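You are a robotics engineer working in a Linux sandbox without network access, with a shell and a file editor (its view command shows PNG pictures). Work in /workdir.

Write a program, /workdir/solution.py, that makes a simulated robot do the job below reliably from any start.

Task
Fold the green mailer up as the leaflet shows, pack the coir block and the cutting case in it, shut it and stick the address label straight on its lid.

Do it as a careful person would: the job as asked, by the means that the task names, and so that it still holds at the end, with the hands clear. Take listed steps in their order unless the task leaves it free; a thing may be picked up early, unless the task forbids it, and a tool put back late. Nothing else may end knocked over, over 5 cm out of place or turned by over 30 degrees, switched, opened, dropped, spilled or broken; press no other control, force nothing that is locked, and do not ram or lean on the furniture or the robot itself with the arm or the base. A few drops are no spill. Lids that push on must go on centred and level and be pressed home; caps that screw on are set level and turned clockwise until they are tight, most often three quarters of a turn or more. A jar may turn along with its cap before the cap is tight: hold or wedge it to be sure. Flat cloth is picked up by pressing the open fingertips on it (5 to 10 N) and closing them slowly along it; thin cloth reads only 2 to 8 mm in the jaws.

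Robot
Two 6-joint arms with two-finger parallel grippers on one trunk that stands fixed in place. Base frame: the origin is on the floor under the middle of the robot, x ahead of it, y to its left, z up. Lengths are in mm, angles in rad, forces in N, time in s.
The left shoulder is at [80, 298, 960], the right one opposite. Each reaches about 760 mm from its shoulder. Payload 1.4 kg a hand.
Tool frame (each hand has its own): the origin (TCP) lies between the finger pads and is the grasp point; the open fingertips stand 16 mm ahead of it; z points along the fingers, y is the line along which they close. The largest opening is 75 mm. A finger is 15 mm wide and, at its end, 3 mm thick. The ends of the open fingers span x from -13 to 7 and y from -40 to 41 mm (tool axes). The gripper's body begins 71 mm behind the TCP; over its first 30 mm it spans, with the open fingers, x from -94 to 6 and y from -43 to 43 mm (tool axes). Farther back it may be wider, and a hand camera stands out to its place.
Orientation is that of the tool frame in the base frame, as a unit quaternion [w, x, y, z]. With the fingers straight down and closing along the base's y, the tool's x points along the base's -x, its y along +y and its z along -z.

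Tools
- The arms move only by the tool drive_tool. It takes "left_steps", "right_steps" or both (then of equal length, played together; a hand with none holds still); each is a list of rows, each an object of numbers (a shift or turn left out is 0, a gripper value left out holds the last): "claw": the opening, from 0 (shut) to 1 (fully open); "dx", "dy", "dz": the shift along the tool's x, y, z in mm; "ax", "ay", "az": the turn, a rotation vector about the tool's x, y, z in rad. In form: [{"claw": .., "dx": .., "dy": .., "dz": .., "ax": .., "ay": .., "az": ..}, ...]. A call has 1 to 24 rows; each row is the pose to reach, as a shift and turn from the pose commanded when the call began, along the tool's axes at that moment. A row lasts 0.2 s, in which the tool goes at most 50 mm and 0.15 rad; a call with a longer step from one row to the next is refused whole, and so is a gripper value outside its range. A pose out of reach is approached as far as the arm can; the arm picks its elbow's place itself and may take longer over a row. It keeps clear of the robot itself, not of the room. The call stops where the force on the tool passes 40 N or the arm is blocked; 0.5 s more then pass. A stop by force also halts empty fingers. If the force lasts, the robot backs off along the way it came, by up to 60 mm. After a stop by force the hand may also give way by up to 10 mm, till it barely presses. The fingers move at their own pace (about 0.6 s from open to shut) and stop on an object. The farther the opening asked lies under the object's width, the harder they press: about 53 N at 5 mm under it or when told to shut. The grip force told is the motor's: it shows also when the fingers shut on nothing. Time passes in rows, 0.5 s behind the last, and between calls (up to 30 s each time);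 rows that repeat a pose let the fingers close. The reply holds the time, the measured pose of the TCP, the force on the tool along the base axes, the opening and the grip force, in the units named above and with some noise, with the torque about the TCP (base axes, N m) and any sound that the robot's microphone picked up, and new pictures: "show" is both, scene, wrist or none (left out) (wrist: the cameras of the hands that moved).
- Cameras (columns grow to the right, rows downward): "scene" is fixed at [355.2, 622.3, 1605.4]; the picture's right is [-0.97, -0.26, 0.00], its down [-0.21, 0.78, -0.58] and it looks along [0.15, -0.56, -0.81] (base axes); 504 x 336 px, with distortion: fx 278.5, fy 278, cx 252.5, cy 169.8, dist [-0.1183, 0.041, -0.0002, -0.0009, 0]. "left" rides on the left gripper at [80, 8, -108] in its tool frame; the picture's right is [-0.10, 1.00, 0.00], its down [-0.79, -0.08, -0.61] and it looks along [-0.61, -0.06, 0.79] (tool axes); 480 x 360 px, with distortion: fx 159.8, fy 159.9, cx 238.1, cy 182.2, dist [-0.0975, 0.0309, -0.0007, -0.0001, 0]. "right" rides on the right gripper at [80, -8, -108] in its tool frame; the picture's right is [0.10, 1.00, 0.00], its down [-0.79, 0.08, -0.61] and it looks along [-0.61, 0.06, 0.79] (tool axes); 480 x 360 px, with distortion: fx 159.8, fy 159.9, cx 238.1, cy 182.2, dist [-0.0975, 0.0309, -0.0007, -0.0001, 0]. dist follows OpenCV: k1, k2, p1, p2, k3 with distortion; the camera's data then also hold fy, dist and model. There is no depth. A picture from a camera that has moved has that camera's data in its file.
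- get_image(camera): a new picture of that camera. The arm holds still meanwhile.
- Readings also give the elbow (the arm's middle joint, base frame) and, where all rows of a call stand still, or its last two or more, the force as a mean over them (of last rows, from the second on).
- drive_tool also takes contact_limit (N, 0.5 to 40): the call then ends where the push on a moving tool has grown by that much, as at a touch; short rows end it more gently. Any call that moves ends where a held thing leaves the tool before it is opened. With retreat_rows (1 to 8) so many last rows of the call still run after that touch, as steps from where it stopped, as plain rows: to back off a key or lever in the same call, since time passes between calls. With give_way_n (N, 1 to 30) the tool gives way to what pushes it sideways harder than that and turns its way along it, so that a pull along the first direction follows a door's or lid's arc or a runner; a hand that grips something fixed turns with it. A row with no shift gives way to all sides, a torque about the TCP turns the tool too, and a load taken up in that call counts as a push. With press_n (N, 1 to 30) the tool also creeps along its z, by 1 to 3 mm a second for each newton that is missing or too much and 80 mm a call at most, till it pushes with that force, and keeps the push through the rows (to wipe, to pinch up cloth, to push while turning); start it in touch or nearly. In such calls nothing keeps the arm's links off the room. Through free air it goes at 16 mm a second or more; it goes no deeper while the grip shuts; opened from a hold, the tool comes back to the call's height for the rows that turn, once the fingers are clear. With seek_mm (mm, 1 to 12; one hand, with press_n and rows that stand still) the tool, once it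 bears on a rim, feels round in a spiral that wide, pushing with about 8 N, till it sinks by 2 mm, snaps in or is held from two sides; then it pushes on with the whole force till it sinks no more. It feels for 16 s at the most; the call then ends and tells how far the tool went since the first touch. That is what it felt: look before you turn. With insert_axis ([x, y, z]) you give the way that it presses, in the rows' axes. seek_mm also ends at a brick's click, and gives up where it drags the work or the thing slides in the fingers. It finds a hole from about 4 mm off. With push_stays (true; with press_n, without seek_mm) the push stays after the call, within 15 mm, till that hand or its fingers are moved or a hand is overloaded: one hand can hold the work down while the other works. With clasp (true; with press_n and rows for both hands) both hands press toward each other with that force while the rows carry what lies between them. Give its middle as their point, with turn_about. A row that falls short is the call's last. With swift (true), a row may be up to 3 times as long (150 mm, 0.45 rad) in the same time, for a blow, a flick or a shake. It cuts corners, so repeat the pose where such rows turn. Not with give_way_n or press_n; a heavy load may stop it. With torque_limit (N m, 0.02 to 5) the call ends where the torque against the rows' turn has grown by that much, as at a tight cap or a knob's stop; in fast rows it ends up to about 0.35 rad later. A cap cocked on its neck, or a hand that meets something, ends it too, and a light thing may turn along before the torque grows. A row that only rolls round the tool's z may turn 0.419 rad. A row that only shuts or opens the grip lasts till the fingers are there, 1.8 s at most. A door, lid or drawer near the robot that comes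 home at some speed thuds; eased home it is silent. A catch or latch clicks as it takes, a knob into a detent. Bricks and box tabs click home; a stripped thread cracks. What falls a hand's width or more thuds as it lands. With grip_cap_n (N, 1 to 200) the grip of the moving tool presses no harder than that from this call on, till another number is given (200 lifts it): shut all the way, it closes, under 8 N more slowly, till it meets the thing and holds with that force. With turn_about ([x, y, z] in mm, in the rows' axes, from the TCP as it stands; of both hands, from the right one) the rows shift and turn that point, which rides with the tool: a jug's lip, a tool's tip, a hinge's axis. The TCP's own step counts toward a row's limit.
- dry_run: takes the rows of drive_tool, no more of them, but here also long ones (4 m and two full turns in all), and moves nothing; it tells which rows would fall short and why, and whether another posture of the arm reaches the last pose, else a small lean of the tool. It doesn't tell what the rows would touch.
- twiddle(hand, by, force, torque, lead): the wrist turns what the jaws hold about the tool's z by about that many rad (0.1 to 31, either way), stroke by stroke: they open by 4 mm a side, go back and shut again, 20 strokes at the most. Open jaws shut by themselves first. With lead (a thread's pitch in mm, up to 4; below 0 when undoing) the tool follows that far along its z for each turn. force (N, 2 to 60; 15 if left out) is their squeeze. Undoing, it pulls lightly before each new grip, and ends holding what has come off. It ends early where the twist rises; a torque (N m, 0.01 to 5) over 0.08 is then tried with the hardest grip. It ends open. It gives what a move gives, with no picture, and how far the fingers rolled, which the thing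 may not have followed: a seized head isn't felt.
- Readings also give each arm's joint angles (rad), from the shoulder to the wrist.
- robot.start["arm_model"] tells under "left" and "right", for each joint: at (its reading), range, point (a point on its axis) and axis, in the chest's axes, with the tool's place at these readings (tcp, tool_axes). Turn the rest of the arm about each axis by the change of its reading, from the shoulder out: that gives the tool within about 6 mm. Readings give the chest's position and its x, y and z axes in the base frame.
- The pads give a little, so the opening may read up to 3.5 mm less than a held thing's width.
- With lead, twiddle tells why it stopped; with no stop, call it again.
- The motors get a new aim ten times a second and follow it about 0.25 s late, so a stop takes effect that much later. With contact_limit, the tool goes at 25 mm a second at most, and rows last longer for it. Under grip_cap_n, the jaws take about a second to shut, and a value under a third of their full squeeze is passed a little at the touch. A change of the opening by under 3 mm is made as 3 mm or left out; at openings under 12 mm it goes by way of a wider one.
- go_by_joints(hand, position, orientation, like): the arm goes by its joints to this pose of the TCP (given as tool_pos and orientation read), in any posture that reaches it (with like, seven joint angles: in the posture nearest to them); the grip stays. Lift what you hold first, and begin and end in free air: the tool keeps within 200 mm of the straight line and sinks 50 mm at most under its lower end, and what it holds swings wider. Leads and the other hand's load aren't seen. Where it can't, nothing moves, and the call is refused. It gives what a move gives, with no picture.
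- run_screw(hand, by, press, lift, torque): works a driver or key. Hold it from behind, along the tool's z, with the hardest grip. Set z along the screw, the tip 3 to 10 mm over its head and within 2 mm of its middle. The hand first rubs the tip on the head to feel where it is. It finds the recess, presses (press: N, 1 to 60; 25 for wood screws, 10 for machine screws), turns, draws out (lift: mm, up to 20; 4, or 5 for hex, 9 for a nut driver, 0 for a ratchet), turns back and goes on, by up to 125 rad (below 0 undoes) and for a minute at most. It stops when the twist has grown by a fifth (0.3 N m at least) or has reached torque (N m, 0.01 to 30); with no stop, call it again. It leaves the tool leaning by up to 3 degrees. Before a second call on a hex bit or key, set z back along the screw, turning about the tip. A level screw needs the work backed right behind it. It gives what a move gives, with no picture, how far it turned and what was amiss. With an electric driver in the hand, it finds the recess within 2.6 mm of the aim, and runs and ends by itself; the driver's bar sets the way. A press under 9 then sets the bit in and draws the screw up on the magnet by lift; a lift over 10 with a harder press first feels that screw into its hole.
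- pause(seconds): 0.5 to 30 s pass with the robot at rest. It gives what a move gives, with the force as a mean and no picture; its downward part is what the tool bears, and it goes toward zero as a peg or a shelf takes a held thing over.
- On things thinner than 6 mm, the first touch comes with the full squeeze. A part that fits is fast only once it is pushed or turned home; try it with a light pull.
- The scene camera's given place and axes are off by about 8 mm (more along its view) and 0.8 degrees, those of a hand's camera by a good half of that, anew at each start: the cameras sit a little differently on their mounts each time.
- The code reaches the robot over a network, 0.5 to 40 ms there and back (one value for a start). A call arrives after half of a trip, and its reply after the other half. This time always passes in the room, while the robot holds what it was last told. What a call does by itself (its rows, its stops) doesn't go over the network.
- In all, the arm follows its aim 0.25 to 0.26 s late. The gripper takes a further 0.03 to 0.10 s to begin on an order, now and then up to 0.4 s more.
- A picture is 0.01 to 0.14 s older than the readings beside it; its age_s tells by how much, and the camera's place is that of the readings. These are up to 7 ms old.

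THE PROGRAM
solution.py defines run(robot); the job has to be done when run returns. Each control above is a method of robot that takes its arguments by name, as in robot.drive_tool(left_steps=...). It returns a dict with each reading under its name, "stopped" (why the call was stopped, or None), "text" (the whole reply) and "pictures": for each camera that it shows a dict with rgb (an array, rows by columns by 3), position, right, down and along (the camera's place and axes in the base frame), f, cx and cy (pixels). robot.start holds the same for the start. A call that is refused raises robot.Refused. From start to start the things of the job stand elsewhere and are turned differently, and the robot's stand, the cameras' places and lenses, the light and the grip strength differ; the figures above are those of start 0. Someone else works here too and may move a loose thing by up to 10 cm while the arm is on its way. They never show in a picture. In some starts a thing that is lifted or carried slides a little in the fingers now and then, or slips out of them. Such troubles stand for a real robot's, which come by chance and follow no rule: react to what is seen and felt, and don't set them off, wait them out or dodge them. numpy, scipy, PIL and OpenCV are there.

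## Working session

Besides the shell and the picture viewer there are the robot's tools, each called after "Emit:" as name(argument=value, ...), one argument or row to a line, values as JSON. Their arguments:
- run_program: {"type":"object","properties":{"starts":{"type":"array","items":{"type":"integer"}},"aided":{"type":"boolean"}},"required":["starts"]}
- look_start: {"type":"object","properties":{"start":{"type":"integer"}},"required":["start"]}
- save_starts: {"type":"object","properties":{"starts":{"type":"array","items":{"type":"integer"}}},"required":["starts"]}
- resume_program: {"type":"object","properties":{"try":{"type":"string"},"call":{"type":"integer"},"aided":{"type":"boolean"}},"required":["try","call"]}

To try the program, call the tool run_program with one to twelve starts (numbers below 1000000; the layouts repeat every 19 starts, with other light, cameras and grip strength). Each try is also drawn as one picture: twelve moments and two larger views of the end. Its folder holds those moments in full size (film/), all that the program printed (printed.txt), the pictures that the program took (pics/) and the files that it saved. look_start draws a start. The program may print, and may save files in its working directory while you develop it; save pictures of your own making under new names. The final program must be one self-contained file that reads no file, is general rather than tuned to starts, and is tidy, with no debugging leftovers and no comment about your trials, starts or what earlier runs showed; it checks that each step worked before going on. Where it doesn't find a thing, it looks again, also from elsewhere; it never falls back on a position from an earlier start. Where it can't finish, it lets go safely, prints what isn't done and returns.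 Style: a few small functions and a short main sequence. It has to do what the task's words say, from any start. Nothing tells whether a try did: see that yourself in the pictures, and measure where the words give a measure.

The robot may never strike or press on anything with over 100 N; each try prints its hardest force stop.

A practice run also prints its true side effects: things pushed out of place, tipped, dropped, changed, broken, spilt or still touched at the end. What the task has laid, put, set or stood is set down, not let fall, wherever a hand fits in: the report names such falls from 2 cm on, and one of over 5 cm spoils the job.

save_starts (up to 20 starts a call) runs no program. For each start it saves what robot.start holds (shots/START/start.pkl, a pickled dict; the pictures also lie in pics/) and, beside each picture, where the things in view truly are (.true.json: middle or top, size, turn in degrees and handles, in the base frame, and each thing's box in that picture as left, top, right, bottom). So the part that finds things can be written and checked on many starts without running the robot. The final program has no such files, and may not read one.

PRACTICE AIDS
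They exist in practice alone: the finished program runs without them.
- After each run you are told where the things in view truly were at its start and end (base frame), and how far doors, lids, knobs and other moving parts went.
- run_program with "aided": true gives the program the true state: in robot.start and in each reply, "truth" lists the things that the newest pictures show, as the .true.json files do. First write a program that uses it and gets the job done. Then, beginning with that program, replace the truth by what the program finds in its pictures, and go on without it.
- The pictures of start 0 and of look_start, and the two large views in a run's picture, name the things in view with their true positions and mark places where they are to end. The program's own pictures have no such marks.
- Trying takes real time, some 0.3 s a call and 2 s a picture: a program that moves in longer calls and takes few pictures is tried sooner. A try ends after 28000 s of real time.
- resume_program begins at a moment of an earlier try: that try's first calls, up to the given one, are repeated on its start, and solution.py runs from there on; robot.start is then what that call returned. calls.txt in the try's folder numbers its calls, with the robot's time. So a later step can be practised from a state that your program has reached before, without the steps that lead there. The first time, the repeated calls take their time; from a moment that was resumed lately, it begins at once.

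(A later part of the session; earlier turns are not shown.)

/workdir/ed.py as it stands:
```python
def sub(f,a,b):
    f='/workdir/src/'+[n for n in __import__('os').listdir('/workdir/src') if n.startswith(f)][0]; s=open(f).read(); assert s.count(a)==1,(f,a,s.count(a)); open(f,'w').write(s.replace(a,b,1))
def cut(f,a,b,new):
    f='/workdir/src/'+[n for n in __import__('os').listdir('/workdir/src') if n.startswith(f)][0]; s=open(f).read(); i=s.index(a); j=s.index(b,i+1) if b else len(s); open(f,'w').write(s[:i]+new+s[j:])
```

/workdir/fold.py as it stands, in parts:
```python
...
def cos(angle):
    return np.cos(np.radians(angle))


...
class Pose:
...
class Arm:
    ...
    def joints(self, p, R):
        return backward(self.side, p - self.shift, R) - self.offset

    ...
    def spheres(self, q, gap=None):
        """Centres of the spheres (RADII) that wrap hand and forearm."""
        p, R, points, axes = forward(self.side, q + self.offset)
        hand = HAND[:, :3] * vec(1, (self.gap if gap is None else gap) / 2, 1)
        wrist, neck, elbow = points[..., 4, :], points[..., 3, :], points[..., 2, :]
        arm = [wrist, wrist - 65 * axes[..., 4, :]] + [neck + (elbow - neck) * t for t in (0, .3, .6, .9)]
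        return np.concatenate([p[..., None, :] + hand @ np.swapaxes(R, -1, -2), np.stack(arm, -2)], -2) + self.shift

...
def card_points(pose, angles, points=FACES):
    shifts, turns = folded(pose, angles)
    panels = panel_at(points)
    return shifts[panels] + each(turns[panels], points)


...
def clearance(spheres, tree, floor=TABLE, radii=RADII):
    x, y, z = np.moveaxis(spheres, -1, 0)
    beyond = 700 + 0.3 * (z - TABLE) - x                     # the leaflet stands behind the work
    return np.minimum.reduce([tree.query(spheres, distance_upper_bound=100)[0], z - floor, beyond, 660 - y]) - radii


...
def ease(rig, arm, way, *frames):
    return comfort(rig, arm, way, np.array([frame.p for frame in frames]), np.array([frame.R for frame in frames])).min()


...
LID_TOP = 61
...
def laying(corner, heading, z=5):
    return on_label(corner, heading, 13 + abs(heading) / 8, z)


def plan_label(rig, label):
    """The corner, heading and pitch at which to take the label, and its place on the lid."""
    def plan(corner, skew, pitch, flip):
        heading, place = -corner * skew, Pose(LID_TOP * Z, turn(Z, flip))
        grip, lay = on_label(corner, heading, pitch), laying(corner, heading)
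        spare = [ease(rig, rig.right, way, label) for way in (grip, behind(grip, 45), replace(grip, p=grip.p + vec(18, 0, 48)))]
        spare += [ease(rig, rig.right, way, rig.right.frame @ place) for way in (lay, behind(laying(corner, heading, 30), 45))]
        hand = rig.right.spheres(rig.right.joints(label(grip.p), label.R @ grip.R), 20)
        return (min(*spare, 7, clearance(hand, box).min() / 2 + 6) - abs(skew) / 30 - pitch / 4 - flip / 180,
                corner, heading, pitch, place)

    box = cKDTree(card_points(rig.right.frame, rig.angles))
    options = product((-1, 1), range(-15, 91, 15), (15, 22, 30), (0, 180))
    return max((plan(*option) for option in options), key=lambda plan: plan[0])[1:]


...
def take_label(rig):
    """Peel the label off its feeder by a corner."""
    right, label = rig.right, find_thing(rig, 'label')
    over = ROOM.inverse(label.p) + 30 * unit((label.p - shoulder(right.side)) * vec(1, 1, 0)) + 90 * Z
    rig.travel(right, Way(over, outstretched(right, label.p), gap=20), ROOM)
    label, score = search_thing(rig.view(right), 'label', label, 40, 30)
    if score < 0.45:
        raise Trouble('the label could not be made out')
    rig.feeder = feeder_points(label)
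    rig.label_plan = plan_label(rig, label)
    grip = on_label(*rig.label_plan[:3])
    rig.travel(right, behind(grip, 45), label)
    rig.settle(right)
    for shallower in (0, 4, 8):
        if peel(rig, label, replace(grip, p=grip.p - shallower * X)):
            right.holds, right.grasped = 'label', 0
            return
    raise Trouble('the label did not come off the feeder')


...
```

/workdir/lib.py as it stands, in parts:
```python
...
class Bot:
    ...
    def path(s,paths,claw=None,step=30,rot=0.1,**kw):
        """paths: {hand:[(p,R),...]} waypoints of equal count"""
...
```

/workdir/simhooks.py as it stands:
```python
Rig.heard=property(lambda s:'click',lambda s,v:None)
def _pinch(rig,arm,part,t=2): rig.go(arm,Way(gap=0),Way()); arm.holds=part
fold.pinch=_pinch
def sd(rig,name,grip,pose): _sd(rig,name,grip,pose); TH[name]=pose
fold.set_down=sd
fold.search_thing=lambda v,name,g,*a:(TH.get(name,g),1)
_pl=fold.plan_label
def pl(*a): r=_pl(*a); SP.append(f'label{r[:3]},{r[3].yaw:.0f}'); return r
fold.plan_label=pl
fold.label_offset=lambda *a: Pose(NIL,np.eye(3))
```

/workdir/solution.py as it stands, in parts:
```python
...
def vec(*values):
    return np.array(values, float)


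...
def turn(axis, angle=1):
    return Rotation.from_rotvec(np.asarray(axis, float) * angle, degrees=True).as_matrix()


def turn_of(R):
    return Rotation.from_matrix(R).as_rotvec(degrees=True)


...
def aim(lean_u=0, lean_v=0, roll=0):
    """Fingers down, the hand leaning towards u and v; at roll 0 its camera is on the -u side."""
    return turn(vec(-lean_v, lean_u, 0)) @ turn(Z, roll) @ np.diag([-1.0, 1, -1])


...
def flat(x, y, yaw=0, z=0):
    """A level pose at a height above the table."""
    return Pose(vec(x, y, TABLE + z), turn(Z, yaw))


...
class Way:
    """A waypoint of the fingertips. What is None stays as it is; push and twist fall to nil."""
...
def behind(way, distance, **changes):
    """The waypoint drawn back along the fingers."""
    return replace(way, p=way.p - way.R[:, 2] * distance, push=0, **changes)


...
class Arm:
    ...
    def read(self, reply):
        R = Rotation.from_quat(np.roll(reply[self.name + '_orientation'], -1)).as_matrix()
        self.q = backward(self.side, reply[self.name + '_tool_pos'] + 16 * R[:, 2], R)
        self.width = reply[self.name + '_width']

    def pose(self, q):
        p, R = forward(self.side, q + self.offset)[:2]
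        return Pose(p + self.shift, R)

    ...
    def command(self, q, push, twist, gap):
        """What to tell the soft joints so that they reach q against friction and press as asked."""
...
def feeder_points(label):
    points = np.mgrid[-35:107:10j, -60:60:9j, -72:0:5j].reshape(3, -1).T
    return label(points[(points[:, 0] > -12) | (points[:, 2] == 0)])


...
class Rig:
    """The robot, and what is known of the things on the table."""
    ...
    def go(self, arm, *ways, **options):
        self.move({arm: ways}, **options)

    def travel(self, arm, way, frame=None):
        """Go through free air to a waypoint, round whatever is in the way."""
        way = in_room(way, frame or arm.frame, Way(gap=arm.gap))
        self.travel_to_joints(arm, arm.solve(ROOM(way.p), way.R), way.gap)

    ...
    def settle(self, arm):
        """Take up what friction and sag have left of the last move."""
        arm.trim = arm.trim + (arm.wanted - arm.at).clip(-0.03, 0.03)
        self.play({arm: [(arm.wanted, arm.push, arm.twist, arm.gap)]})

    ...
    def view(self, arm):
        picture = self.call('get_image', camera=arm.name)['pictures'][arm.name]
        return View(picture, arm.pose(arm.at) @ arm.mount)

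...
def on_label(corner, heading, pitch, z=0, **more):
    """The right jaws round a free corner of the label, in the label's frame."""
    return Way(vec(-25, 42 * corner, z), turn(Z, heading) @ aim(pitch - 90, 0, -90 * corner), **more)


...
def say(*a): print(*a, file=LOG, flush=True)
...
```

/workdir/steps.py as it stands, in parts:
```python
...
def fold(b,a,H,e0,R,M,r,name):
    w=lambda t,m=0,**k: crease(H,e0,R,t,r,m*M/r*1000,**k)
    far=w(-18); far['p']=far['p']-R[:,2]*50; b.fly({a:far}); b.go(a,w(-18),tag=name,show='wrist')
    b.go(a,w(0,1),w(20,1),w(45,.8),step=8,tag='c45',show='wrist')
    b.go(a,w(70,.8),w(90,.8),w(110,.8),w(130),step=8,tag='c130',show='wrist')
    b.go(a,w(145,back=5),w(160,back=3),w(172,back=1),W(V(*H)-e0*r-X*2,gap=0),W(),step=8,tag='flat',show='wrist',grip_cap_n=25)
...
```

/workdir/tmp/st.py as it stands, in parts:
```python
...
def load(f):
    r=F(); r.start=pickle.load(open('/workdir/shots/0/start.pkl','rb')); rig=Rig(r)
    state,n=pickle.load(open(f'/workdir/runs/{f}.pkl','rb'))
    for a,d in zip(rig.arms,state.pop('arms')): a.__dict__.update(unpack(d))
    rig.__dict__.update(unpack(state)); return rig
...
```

Emit:
resume_program(
  try="080_start1",
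  call=361,
  aided=true,
)

```text
start 1: the program ran to its end; ended at 809 s after 19 calls; force stops 0; side effects: none; picture: runs/083_start1/film.png
truly, at the start (base frame, mm): green mailer middle [459.0, 185.0, 736.0], turned -107.0 degrees; coir block middle [328.0, 377.0, 743.0], turned 101.0 degrees; green mailer inside top [463.0, 184.0, 738.0], turned -107.0 degrees; cutting case middle [597.0, 492.0, 743.0], turned -92.0 degrees; address label middle [519.0, -181.0, 810.0], turned -115.0 degrees; green mailer right front ear middle [350.0, 98.0, 736.0], turned to -0.0 degrees (shut 90.0, open 0.0); green mailer right inner wall middle [404.0, 3.0, 736.0], turned to -0.0 degrees (shut 90.0, open 0.0); green mailer right wall top middle [413.0, 33.0, 736.0], turned to -0.0 degrees (shut 90.0, open 0.0); green mailer right outer wall middle [423.0, 65.0, 736.0], turned to -0.0 degrees (shut 90.0, open 0.0); green mailer front wall middle [382.0, 208.0, 736.0], turned to 0.0 degrees (shut 90.0, open 0.0); green mailer left front ear middle [417.0, 318.0, 736.0], turned to -0.0 degrees (shut 90.0, open 0.0); green mailer right back ear middle [502.0, 52.0, 736.0], turned to 0.0 degrees (shut 90.0, open 0.0); green mailer left outer wall middle [496.0, 305.0, 736.0], turned to -0.0 degrees (shut 90.0, open 0.0); green mailer left wall top middle [505.0, 336.0, 736.0], turned to -0.0 degrees (shut 90.0, open 0.0); green mailer left inner wall middle [515.0, 367.0, 736.0], turned to -0.0 degrees (shut 90.0, open 0.0); green mailer back wall middle [537.0, 161.0, 736.0], turned to -0.0 degrees (shut 90.0, open 0.0)
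truly, at the end (base frame, mm): green mailer middle [476.0, 1.0, 736.0], turned -85.0 degrees; address label middle [517.0, -190.0, 811.0], turned -110.0 degrees; green mailer right wall top middle [485.0, -91.0, 796.0], turned to 88.3 degrees (shut 90.0, open 0.0); green mailer right outer wall middle [485.0, -95.0, 766.0], turned to 89.5 degrees (shut 90.0, open 0.0); green mailer right inner wall middle [484.0, -87.0, 767.0], turned to 91.0 degrees (shut 90.0, open 0.0); green mailer left wall top middle [468.0, 93.0, 796.0], turned to 85.3 degrees (shut 90.0, open 0.0); green mailer left outer wall middle [468.0, 97.0, 766.0], turned to 89.5 degrees (shut 90.0, open 0.0); green mailer left inner wall middle [468.0, 90.0, 767.0], turned to 94.0 degrees (shut 90.0, open 0.0); green mailer lid middle [477.0, 1.0, 793.0], turned to 91.4 degrees (shut 90.0, open 0.0); green mailer front wall middle [425.0, -4.0, 766.0], turned to 89.2 degrees (shut 90.0, open 0.0); green mailer tuck flap middle [428.0, -3.0, 765.0], turned to 88.2 degrees (shut 90.0, open 0.0); label feeder middle [562.0, -206.0, 772.0], turned -110.0 degrees; green mailer back wall middle [527.0, 6.0, 766.0], turned to 91.3 degrees (shut 90.0, open 0.0); leaflet middle [836.0, 31.0, 868.0], turned -85.0 degrees
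truly, parts that move: green mailer right front ear turns from 90 (shut) to 0 (open) degrees: -0 at the start, -0 to 89.4 on the way, 89.4 at the end; green mailer right inner wall turns from 90 (shut) to 0 (open) degrees: -0 at the start, -0 to 91 on the way, 91 at the end; green mailer right wall top turns from 90 (shut) to 0 (open) degrees: -0 at the start, -0 to 88.3 on the way, 88.3 at the end; green mailer right outer wall turns from 90 (shut) to 0 (open) degrees: -0 at the start, -0 to 89.5 on the way, 89.5 at the end; green mailer front wall turns from 90 (shut) to 0 (open) degrees: 0 at the start, 0 to 89.2 on the way, 89.2 at the end; green mailer left front ear turns from 90 (shut) to 0 (open) degrees: -0 at the start, -0 to -0 on the way, -0 at the end; green mailer right back ear turns from 90 (shut) to 0 (open) degrees: 0 at the start, 0 to 0 on the way, 0 at the end; green mailer left outer wall turns from 90 (shut) to 0 (open) degrees: -0 at the start, -0 to 89.5 on the way, 89.5 at the end
take_label: the label did not come off the feeder
FAILED take_label Trouble('the label did not come off the feeder')
```

```bash
cd /workdir && ./ll | sed 's/|.*//'; ./sheet.py 083 left,right 5 0.75 362 420
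```

```text
===== take_label call 361 0s
363 THING label [519. -185.] -30 0.64 err [0. -4.] -5.4
365 THING label [523. -182.] -24 0.57 err [3.6 -1.4] 0.9
369 peel r [26 -142 74] d [1 -2 1] 
370 peel r [26 -142 74] d [1 -2 1] 
371 peel r [36 -154 110] d [-9 6 -32] 
372 peel r [-16 -130 86] d [-1 0 -1] 
373 peel r [23 -140 74] d [1 -2 1] 
374 peel r [23 -140 74] d [1 -2 2] 
375 peel r [32 -152 110] d [-10 6 -30] 
376 peel r [-19 -128 86] d [-1 0 0] 
377 peel r [19 -138 74] d [0 -2 1] 
378 peel r [19 -138 74] d [1 -2 3] 
379 peel r [29 -150 110] d [-10 7 -29] 
380 peel r [-23 -126 86] d [-2 0 0] 
FAILED Trouble('the label did not come off the feeder') attempt:1719 take_label:1642
end 380 50s
/workdir/runs/083_start1 2
```

View /workdir/tmp/c.png

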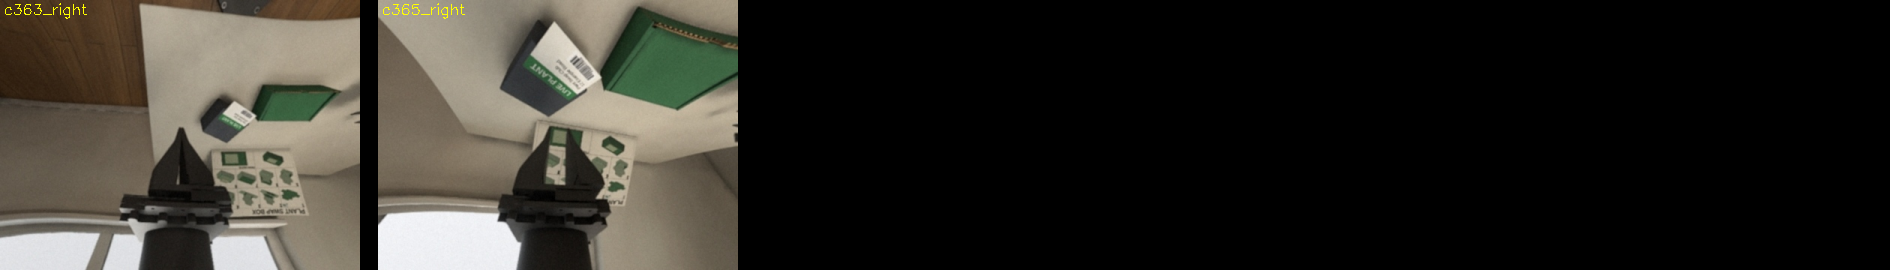

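```bash
cd /workdir && cat > tmp/exp1.py <<'EOF'

def take_label(rig):
    right = rig.right; label = flat(519 + 3.6, -181 - 1.4, -24.1, 75); rig.feeder = feeder_points(label)
    for corner, u, v, heading, pitch in EXP:
        grip = on_label(corner, heading, pitch, gap=20); grip.p = vec(u, v * corner, 0); say('TRY', corner, u, v, heading, pitch)
        rig.travel(right, behind(grip, 45), label); rig.settle(right)
        rig.go(right, behind(grip, 40), grip, frame=label, step=10)
        rig.go(right, Way(gap=0), Way(), grip_cap_n=200); right.frame = label
        rig.travel(rig.left, Way((-10, 110, 110), aim(-25, 35, 70), gap=0), label); rig.view(rig.left)
        for du, dv, z, roll in ((2, 0, 8, 0), (3, 0, 14, 0), (3, 1, 14, 12), (4, 2, 16, 25), (6, 4, 24, 25), (10, 6, 36, 15)):
            rig.go(right, Way(grip.p + vec(du, -corner * dv, z), turn(X, roll * corner) @ grip.R), frame=label, step=4)
            say('   roll', turn_of(right.pose(right.at).R @ right.pose(right.wanted).R.T)); rig.view(rig.left)
        lag = (right.pose(right.wanted).p - right.pose(right.at).p)[2]; say('LAG', lag)
        if lag < 15: break
        rig.go(right, grip, frame=label, step=6); rig.go(right, Way(gap=20), Way(), behind(grip, 45), frame=label, step=10)
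STEPS = STEPS[:-2] + (take_label,)
EXP = [(1, -25, 42, -15, 22), (1, -27, 47, -15, 22)]
EOF
./build 'dict(quiet=("travel","survey","rest","stroke","park","settle","pick","bring","set_down"), resume="080_start1/take_label")' && cat tmp/exp1.py >> solution.py
```

```text
(no output)
```

Emit:
resume_program(
  try="080_start1",
  call=361,
)

```text
start 1: the program ran to its end; ended at 758 s after 0 calls; force stops 0; side effects: none; picture: runs/084_start1/film.png
truly, at the start (base frame, mm): green mailer middle [459.0, 185.0, 736.0], turned -107.0 degrees; coir block middle [328.0, 377.0, 743.0], turned 101.0 degrees; green mailer inside top [463.0, 184.0, 738.0], turned -107.0 degrees; cutting case middle [597.0, 492.0, 743.0], turned -92.0 degrees; address label middle [519.0, -181.0, 810.0], turned -115.0 degrees; green mailer right front ear middle [350.0, 98.0, 736.0], turned to -0.0 degrees (shut 90.0, open 0.0); green mailer right inner wall middle [404.0, 3.0, 736.0], turned to -0.0 degrees (shut 90.0, open 0.0); green mailer right wall top middle [413.0, 33.0, 736.0], turned to -0.0 degrees (shut 90.0, open 0.0); green mailer right outer wall middle [423.0, 65.0, 736.0], turned to -0.0 degrees (shut 90.0, open 0.0); green mailer front wall middle [382.0, 208.0, 736.0], turned to 0.0 degrees (shut 90.0, open 0.0); green mailer left front ear middle [417.0, 318.0, 736.0], turned to -0.0 degrees (shut 90.0, open 0.0); green mailer right back ear middle [502.0, 52.0, 736.0], turned to 0.0 degrees (shut 90.0, open 0.0); green mailer left outer wall middle [496.0, 305.0, 736.0], turned to -0.0 degrees (shut 90.0, open 0.0); green mailer left wall top middle [505.0, 336.0, 736.0], turned to -0.0 degrees (shut 90.0, open 0.0); green mailer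 left inner wall middle [515.0, 367.0, 736.0], turned to -0.0 degrees (shut 90.0, open 0.0); green mailer back wall middle [537.0, 161.0, 736.0], turned to -0.0 degrees (shut 90.0, open 0.0)
truly, at the end (base frame, mm): green mailer middle [476.0, 1.0, 736.0], turned -85.0 degrees; address label middle [519.0, -181.0, 810.0], turned -115.0 degrees; green mailer left wall top middle [468.0, 93.0, 796.0], turned to 85.3 degrees (shut 90.0, open 0.0); green mailer lid middle [477.0, 1.0, 793.0], turned to 91.4 degrees (shut 90.0, open 0.0); green mailer left outer wall middle [468.0, 97.0, 766.0], turned to 89.5 degrees (shut 90.0, open 0.0); green mailer left inner wall middle [468.0, 90.0, 767.0], turned to 94.0 degrees (shut 90.0, open 0.0); green mailer front wall middle [425.0, -4.0, 766.0], turned to 89.2 degrees (shut 90.0, open 0.0); green mailer tuck flap middle [428.0, -3.0, 765.0], turned to 88.2 degrees (shut 90.0, open 0.0); green mailer right wall top middle [485.0, -91.0, 796.0], turned to 88.3 degrees (shut 90.0, open 0.0); green mailer right lid wing middle [485.0, -81.0, 772.0], turned to 95.7 degrees (shut 90.0, open 0.0); green mailer back wall middle [527.0, 6.0, 766.0], turned to 91.3 degrees (shut 90.0, open 0.0); green mailer right inner wall middle [484.0, -87.0, 767.0], turned to 91.0 degrees (shut 90.0, open 0.0); green mailer right front ear middle [455.0, -94.0, 765.0], turned to 89.4 degrees (shut 90.0, open 0.0); green mailer right outer wall middle [485.0, -95.0, 766.0], turned to 89.5 degrees (shut 90.0, open 0.0); label feeder middle [562.0, -201.0, 772.0], turned -115.0 degrees; leaflet middle [836.0, 31.0, 868.0], turned -85.0 degrees
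truly, parts that move: green mailer right front ear turns from 90 (shut) to 0 (open) degrees: -0 at the start, -0 to 89.4 on the way, 89.4 at the end; green mailer right inner wall turns from 90 (shut) to 0 (open) degrees: -0 at the start, -0 to 91 on the way, 91 at the end; green mailer right wall top turns from 90 (shut) to 0 (open) degrees: -0 at the start, -0 to 88.3 on the way, 88.3 at the end; green mailer right outer wall turns from 90 (shut) to 0 (open) degrees: -0 at the start, -0 to 89.5 on the way, 89.5 at the end; green mailer front wall turns from 90 (shut) to 0 (open) degrees: 0 at the start, 0 to 89.2 on the way, 89.2 at the end; green mailer left front ear turns from 90 (shut) to 0 (open) degrees: -0 at the start, -0 to -0 on the way, -0 at the end; green mailer right back ear turns from 90 (shut) to 0 (open) degrees: 0 at the start, 0 to 0 on the way, 0 at the end; green mailer left outer wall turns from 90 (shut) to 0 (open) degrees: -0 at the start, -0 to 89.5 on the way, 89.5 at the end
take_label: the right arm cannot reach [ 485. -108.  827.]
FAILED take_label Trouble('the right arm cannot reach [ 485. -108.  827.]')
```

```bash
cd /workdir && ./ll | sed 's/|.*//'; cat > tmp/crop.py <<'EOF'
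#!/usr/bin/env python3
import sys,glob,cv2,numpy as np
run,cam,x0,y0,x1,y1,sc,cols=sys.argv[1],sys.argv[2],*map(int,sys.argv[3:7]),float(sys.argv[7]),int(sys.argv[8]); lo,hi=(map(int,sys.argv[9:11]) if len(sys.argv)>9 else (0,9999))
ims=[]
for f in sorted(glob.glob(f'/workdir/runs/{run}*/c*_{cam}.jpg')):
    n=int(f.split('/')[-1][1:].split('_')[0])
    if lo<=n<=hi:
        im=cv2.resize(cv2.imread(f)[y0:y1,x0:x1],None,fx=sc,fy=sc,interpolation=cv2.INTER_CUBIC); cv2.putText(im,str(n),(4,14),0,.5,(0,255,255)); ims.append(im)
ims+=[ims[0]*0]*(-len(ims)%cols); cv2.imwrite('/workdir/tmp/c.png',np.vstack([np.hstack(ims[i:i+cols]) for i in range(0,len(ims),cols)]))
EOF
chmod +x tmp/crop.py; tmp/crop.py 084 left 130 0 330 180 2 4
```

```text
===== take_label call 361 0s
TRY 1 -25 42 -15 22
FAILED Trouble('the right arm cannot reach [485. -108. 827.]') attempt:1719 take_label:1840 travel:670 solve:242
end 361 0sTraceback (most recent call last):
  File "/workdir/tmp/crop.py", line 9, in <module>
    ims+=[ims[0]*0]*(-len(ims)%cols); cv2.imwrite('/workdir/tmp/c.png',np.vstack([np.hstack(ims[i:i+cols]) for i in range(0,len(ims),cols)]))
          ~~~^^^
IndexError: list index out of range
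```

View /workdir/tmp/c.png

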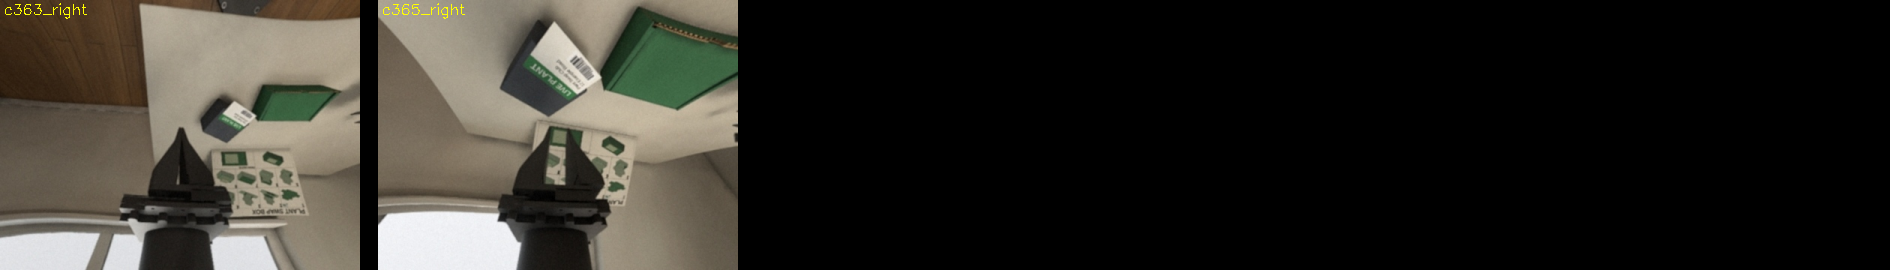

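```bash
cd /workdir && sed -i 's/^EXP = .*/EXP = [(1, -25, 42, 15, 15), (1, -27, 47, 15, 15)]/' tmp/exp1.py && ./build 'dict(quiet=("travel","survey","rest","stroke","park","settle","pick","bring","set_down"), resume="080_start1/take_label")' && cat tmp/exp1.py >> solution.py && cat > tmp/dryrun.py <<'EOF'
"""run the current dev solution.py offline with a perfect fake robot (no pictures) to catch reach errors"""
import sys,os,pickle; os.chdir('/workdir/tmp'); sys.path.insert(0,'/workdir')
import solution as S, numpy as np
def play(rig,plans,**k):
    for a,p in plans.items():
        for row in p: a.command(*row)
        a.q=a.sent=a.wanted; a.drift=np.zeros(6); a.width=max(a.gap,2)
S.Rig.play=play; S.Rig.view=lambda *a:None; S.Rig.pause=lambda *a:None; S.Rig.look=lambda *a:None
class R: start=pickle.load(open('/workdir/shots/0/start.pkl','rb'))
S.run(R()); print(open('log.txt').read()[-400:])
EOF
python3 tmp/dryrun.py
```

```text
===== take_label call 361 0s
TRY 1 -25 42 15 15
   roll [0. 0. 0.]
   roll [0. 0. 0.]
   roll [0. 0. 0.]
   roll [0. 0. 0.]
   roll [0. 0. 0.]
   roll [0. 0. 0.]
LAG 0.0
end 361 0s
```

Emit:
resume_program(
  try="080_start1",
  call=361,
)

```text
start 1: the program ran to its end; ended at 789 s after 20 calls; force stops 0; side effects: swap label is still touched; picture: runs/085_start1/film.png
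truly, at the start (base frame, mm): green mailer middle [459.0, 185.0, 736.0], turned -107.0 degrees; coir block middle [328.0, 377.0, 743.0], turned 101.0 degrees; green mailer inside top [463.0, 184.0, 738.0], turned -107.0 degrees; cutting case middle [597.0, 492.0, 743.0], turned -92.0 degrees; address label middle [519.0, -181.0, 810.0], turned -115.0 degrees; green mailer right front ear middle [350.0, 98.0, 736.0], turned to -0.0 degrees (shut 90.0, open 0.0); green mailer right inner wall middle [404.0, 3.0, 736.0], turned to -0.0 degrees (shut 90.0, open 0.0); green mailer right wall top middle [413.0, 33.0, 736.0], turned to -0.0 degrees (shut 90.0, open 0.0); green mailer right outer wall middle [423.0, 65.0, 736.0], turned to -0.0 degrees (shut 90.0, open 0.0); green mailer front wall middle [382.0, 208.0, 736.0], turned to 0.0 degrees (shut 90.0, open 0.0); green mailer left front ear middle [417.0, 318.0, 736.0], turned to -0.0 degrees (shut 90.0, open 0.0); green mailer right back ear middle [502.0, 52.0, 736.0], turned to 0.0 degrees (shut 90.0, open 0.0); green mailer left outer wall middle [496.0, 305.0, 736.0], turned to -0.0 degrees (shut 90.0, open 0.0); green mailer left wall top middle [505.0, 336.0, 736.0], turned to -0.0 degrees (shut 90.0, open 0.0); green mailer left inner wall middle [515.0, 367.0, 736.0], turned to -0.0 degrees (shut 90.0, open 0.0); green mailer back wall middle [537.0, 161.0, 736.0], turned to -0.0 degrees (shut 90.0, open 0.0)
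truly, at the end (base frame, mm): green mailer inside top [480.0, 1.0, 738.0], turned -85.0 degrees; address label middle [524.0, -190.0, 838.0], turned -114.0 degrees; green mailer right wall top middle [485.0, -91.0, 796.0], turned to 88.3 degrees (shut 90.0, open 0.0); green mailer right outer wall middle [485.0, -95.0, 766.0], turned to 89.5 degrees (shut 90.0, open 0.0); green mailer right lid wing middle [485.0, -81.0, 772.0], turned to 95.7 degrees (shut 90.0, open 0.0); green mailer right inner wall middle [484.0, -87.0, 767.0], turned to 91.0 degrees (shut 90.0, open 0.0); green mailer right front ear middle [455.0, -94.0, 765.0], turned to 89.4 degrees (shut 90.0, open 0.0); label feeder middle [562.0, -201.0, 772.0], turned -114.0 degrees; green mailer lid middle [477.0, 1.0, 793.0], turned to 91.4 degrees (shut 90.0, open 0.0); green mailer back wall middle [527.0, 6.0, 766.0], turned to 91.3 degrees (shut 90.0, open 0.0); green mailer tuck flap middle [428.0, -3.0, 765.0], turned to 88.2 degrees (shut 90.0, open 0.0); green mailer front wall middle [425.0, -4.0, 766.0], turned to 89.2 degrees (shut 90.0, open 0.0); green mailer left wall top middle [468.0, 93.0, 796.0], turned to 85.3 degrees (shut 90.0, open 0.0); green mailer left lid wing middle [470.0, 80.0, 772.0], turned to 103.3 degrees (shut 90.0, open 0.0); green mailer left inner wall middle [468.0, 90.0, 767.0], turned to 94.0 degrees (shut 90.0, open 0.0); green mailer left outer wall middle [468.0, 97.0, 766.0], turned to 89.5 degrees (shut 90.0, open 0.0)
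truly, parts that move: green mailer right front ear turns from 90 (shut) to 0 (open) degrees: -0 at the start, -0 to 89.4 on the way, 89.4 at the end; green mailer right inner wall turns from 90 (shut) to 0 (open) degrees: -0 at the start, -0 to 91 on the way, 91 at the end; green mailer right wall top turns from 90 (shut) to 0 (open) degrees: -0 at the start, -0 to 88.3 on the way, 88.3 at the end; green mailer right outer wall turns from 90 (shut) to 0 (open) degrees: -0 at the start, -0 to 89.5 on the way, 89.5 at the end; green mailer front wall turns from 90 (shut) to 0 (open) degrees: 0 at the start, 0 to 89.2 on the way, 89.2 at the end; green mailer left front ear turns from 90 (shut) to 0 (open) degrees: -0 at the start, -0 to -0 on the way, -0 at the end; green mailer right back ear turns from 90 (shut) to 0 (open) degrees: 0 at the start, 0 to 0 on the way, 0 at the end; green mailer left outer wall turns from 90 (shut) to 0 (open) degrees: -0 at the start, -0 to 89.5 on the way, 89.5 at the end
```

```bash
cd /workdir && ./ll | sed 's/|.*//'; tmp/crop.py 085 left 130 0 330 180 2 4
```

```text
===== take_label call 361 0s
TRY 1 -25 42 15 15
365 take_label r [26 -142 74] d [1 -2 0] 
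366 take_label r [26 -142 74] d [2 -2 1] 
370 take_label r [-23 42 8] d [1 -1 -5] 
 roll [2. 0.6 -0.6]
372 take_label r [-22 42 14] d [-1 -1 -11] 
 roll [2.3 1.6 -0.2]
374 take_label r [-22 41 14] d [-1 -2 -9] 
 roll [-1. 1.6 -0. ]
376 take_label r [-21 40 16] d [1 -1 1] 
 roll [-0. -0.4 -0.1]
378 take_label r [-19 38 24] d [0 -1 1] 
 roll [-0.2 -0.2 -0. ]
380 take_label r [-15 36 36] d [1 -2 -1] 
 roll [0. 0. -0.]
LAG 1.1050980665779662
end 381 38s
```

View /workdir/tmp/c.png

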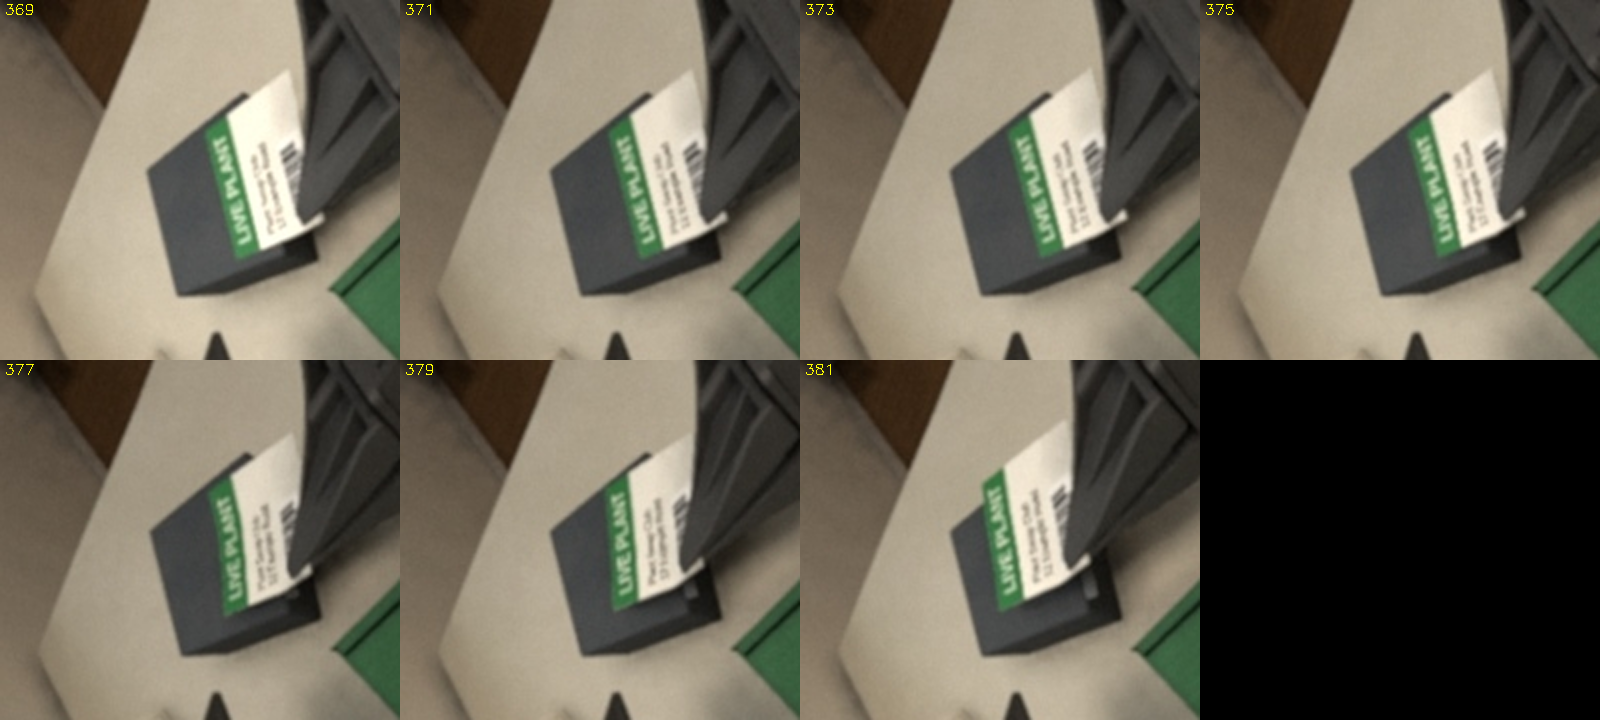

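```bash
cd /workdir
cat > tmp/e1.py <<'EOF'
from ed import *
cut('8q', 'def plan_label', 'def take_label', '''def peeling(corner, heading, pitch, outer=0):
    """The grip, and waypoints that lift the label off from there, its short edge first."""
    grip = on_label(corner, heading, pitch, gap=15 + pitch / 3)
    grip.p += outer * vec(-0.4, corner, 0)
    lifts = ((1, 0, 5, 8), (2, 1, 10, 18), (4, 2, 16, 28), (6, 4, 24, 26), (10, 6, 36, 15), (12, 12, 52, 0), (8, 16, 70, 0))
    return grip, [Way(grip.p + vec(u, -corner * v, z + pitch / 6), grip.R @ turn(Z, roll * corner * cos(heading)))
                  for u, v, z, roll in lifts]


def plan_label(rig, label):
    """The corner, heading and pitch at which to take the label, and its place on the lid."""
    right, box = rig.right, cKDTree(card_points(rig.right.frame, rig.angles))

    def plan(corner, skew, pitch, flip):
        heading, place = -corner * skew, Pose(LID_TOP * Z, turn(Z, flip))
        grip, lifts = peeling(corner, heading, pitch)
        spare = [ease(rig, right, way, label) for way in (grip, behind(grip, 35), lifts[2], lifts[-1])]
        spare += [ease(rig, right, way, right.frame @ place) for way in (laying(corner, heading), behind(laying(corner, heading, 30), 45))]
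        room = clearance(right.spheres(right.joints(label(grip.p), label.R @ grip.R), 20), box).min()
        return min(*spare, room / 2 + 9, 7) - abs(skew - 5) / 30 - pitch / 6 - flip / 180, corner, heading, pitch, place

    options = product((-1, 1), range(-15, 91, 15), (15, 22, 30, 38, 45), (0, 180))
    return max((plan(*option) for option in options), key=lambda plan: plan[0])[1:]


def peel(rig, label, grip, lifts):
    """Pinch the label and lift it; if it clings to the feeder, let it go again."""
    right = rig.right
    rig.go(right, behind(grip, 30), grip, frame=label, step=10)
    rig.go(right, Way(gap=0), Way(), grip_cap_n=200)
    rig.go(right, *lifts[:5], Way(), Way(), frame=label, step=4)
    if right.pose(right.at).p[2] < right.pose(right.wanted).p[2] - 15:
        rig.go(right, lifts[1], replace(grip, gap=0), grip, Way(), behind(grip, 35), frame=label, step=6)
        return False
    rig.go(right, *lifts[5:], frame=label, step=6)
    return True


''')
cut('8q', '    grip = on_label(*rig.label_plan[:3])', "            right.holds, right.grasped = 'label'", '''    tries = [peeling(*rig.label_plan[:3], outer) for outer in (0, 4, 7)]
    rig.travel(right, behind(tries[0][0], 35), label)
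    rig.settle(right)
    for grip, lifts in tries:
        if peel(rig, label, grip, lifts):
''')
EOF
PYTHONPATH=. python3 tmp/e1.py
./build 'dict(show=("stick_label",), quiet=("travel","survey","rest","stroke","park","settle","pick","bring","set_down"), resume="080_start1/take_label")'; SP=1 ./sim.py all take_label 2>&1 | sed -E 's/^([0-9]+ [0-9]+) .*(label.*)/\1 \2/' | cut -c1-200 > tmp/o.txt; head -19 tmp/o.txt | tr '\n' ' '; tail -n +20 tmp/o.txt | grep -v fix
python3 - <<'EOF'
import sys; sys.path.insert(0,'/workdir')
from fold import *
for c in (1,-1):
    g,l=peeling(c,0,15); print(c, turn_of(l[2].R@g.R.T).round())
EOF
```

```text
0 338 label(-1, 0, 15),0 1 285 label(-1, -15, 22),0 2 240 label(1, -90, 38),180 3 TROUBLE the right arm cannot reach [459.  46. 801.] ['stick_label:1688', 'go:665', 'move:660'] 3 295 label(1, 0, 22),0 4 325 label(-1, -15, 30),0 5 295 label(-1, 60, 15),0 6 325 label(-1, -15, 22),0 7 384 label(1, 15, 15),0 8 290 label(-1, -15, 22),0 9 270 label(-1, -15, 45),0 10 240 label(1, 15, 30),0 11 290 label(1, 15, 15),0 12 334 label(-1, 0, 22),0 13 345 label(-1, -15, 15),0 14 275 label(-1, -15, 30),0 15 225 label(-1, -15, 45),0 16 315 label(1, 15, 15),0 17 280 label(-1, -15, 38),0 18 245 label(-1, -15, 38),0
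travel:670<find_thing:906 rslack 0:2j3 1:2j3 2:2j3 4:2j3 7:2j3 9:2j3 10:2j3 11:2j3 12:2j3
travel:670<rest:829 gap 0:12 11:15
stick_label:1690<<module>:77 gap 1:16 4:16 6:16 7:23 8:16 9:16 10:23 11:23 13:16
stick_label:1693<<module>:77 gap 1:19 4:19 6:19 7:24 8:19 9:19 10:24 11:24 13:19
stick_label:1694<<module>:77 gap 1:24 4:24 6:24 7:22 8:24 9:24 10:22 11:22 13:24
peel:1623<take_label:1647 rtrunk 2:8
peel:1624<take_label:1647 rtrunk 2:8
peel:1625<take_label:1647 rtrunk 2:9
peel:1629<take_label:1647 rslack 2:2j3
travel:670<aim_label:1667 rslack 2:2j3
travel:670<aim_label:1668 gap 3:23 10:24 12:21 16:23
stick_label:1688<<module>:77 rslack 5:2j3
stick_label:1693<<module>:77 rslack 5:3j3
stick_label:1694<<module>:77 rslack 5:2j3
peel:1623<take_label:1647 rslack 15:3j2
peel:1624<take_label:1647 rslack 15:3j2
1 [27.  0. -7.]
-1 [-27.   0.   7.]
```

```bash
cd /workdir && cat >> simhooks.py <<'EOF'
if os.environ.get('LAB'):
    def pl(rig,label):
        r=_pl(rig,label); c,h,p,place=r; right=rig.right; grip,lifts=peeling(c,h,p); box=cKDTree(card_points(right.frame,rig.angles))
        print(LAY,label.p[:2].round(),round(label.yaw),'box',right.frame.p[:2].round(),round(right.frame.yaw),r[:3],round(place.yaw),np.array([ease(rig,right,w,label) for w in (grip,behind(grip,35),lifts[2],lifts[-1])]+[ease(rig,right,w,right.frame@place) for w in (laying(c,h),behind(laying(c,h,30),45))]+[clearance(right.spheres(right.joints(label(grip.p),label.R@grip.R),20),box).min()]).round()); return r
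    fold.plan_label=pl
EOF
LAB=1 ./sim.py all take_label 2>&1 | head -20 | cut -c1-200
```

```text
0 [ 530. -239.] -25 box [473. -25.] -6 (-1, 0, 15) 0 [11. 22. 10. 25. 11.  7. 12.]
1 [ 519. -181.] -25 box [485.   5.] 2 (-1, -15, 22) 0 [ 6. 22.  9. 24. 16. 17. -2.]
2 [ 283. -281.] -10 box [473.   5.] 2 (1, -90, 38) 180 [ 1.  4.  3.  2. 16. 15. 63.]
3 [ 489. -334.] 17 box [485.   5.] 2 (1, 0, 22) 0 [ 6. 11.  5. 20. -2.  4. 49.]
3 TROUBLE the right arm cannot reach [459.  46. 801.] ['stick_label:1688', 'go:665', 'move:660']
4 [ 378. -250.] -8 box [497. -40.] -6 (-1, -15, 30) 0 [ 6.  8.  8. 17. 21. 17. 57.]
5 [ 350. -298.] 14 box [485.   5.] -6 (-1, 60, 15) 0 [ 6.  5.  7.  4.  2.  7. 23.]
6 [ 423. -266.] -13 box [485.   5.] -2 (-1, -15, 22) 0 [ 6.  6.  8. 18. 19. 16. 49.]
7 [ 472. -315.] 16 box [473.   5.] -2 (1, 15, 15) 0 [ 6.  9.  7. 23. 11.  6. 42.]
8 [ 529. -189.] -35 box [497.   5.] 2 (-1, -15, 22) 0 [ 6. 21.  9. 22. 15. 16. -1.]
9 [ 329. -313.] -12 box [485. -40.] -6 (-1, -15, 45) 0 [ 6.  5.  6. 19. 16. 12. 65.]
10 [ 463. -340.] -5 box [485. -10.] -6 (1, 15, 30) 0 [ 6. 11. 11. 22. 12.  7. 57.]
11 [ 457. -289.] 37 box [473. -25.] -6 (1, 15, 15) 0 [ 6. 12.  7. 16. 15.  8. 42.]
12 [ 502. -316.] -25 box [497. -10.] -6 (-1, 0, 22) 0 [11. 15. 12. 26.  9.  8. 49.]
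13 [ 433. -247.] -23 box [485. -10.] -2 (-1, -15, 15) 0 [ 6.  7.  7. 19. 20. 17. 42.]
14 [ 434. -366.] -6 box [473.   5.] 2 (-1, -15, 30) 0 [ 6.  7. 11. 18. 17. 16. 57.]
15 [ 342. -303.] -18 box [485.   5.] -2 (-1, -15, 45) 0 [ 3.  5.  3. 18. 14. 14. 65.]
16 [ 543. -332.] 30 box [485. -40.] -10 (1, 15, 15) 0 [ 6. 20.  7. 23. 13.  9. 42.]
17 [ 409. -416.] -13 box [473. -10.] -2 (-1, -15, 38) 0 [ 7.  6.  9. 20. 16. 12. 63.]
18 [ 438. -247.] -3 box [497.   5.] 2 (-1, -15, 38) 0 [ 7. 10. 11. 23. 12. 14. 63.]
```

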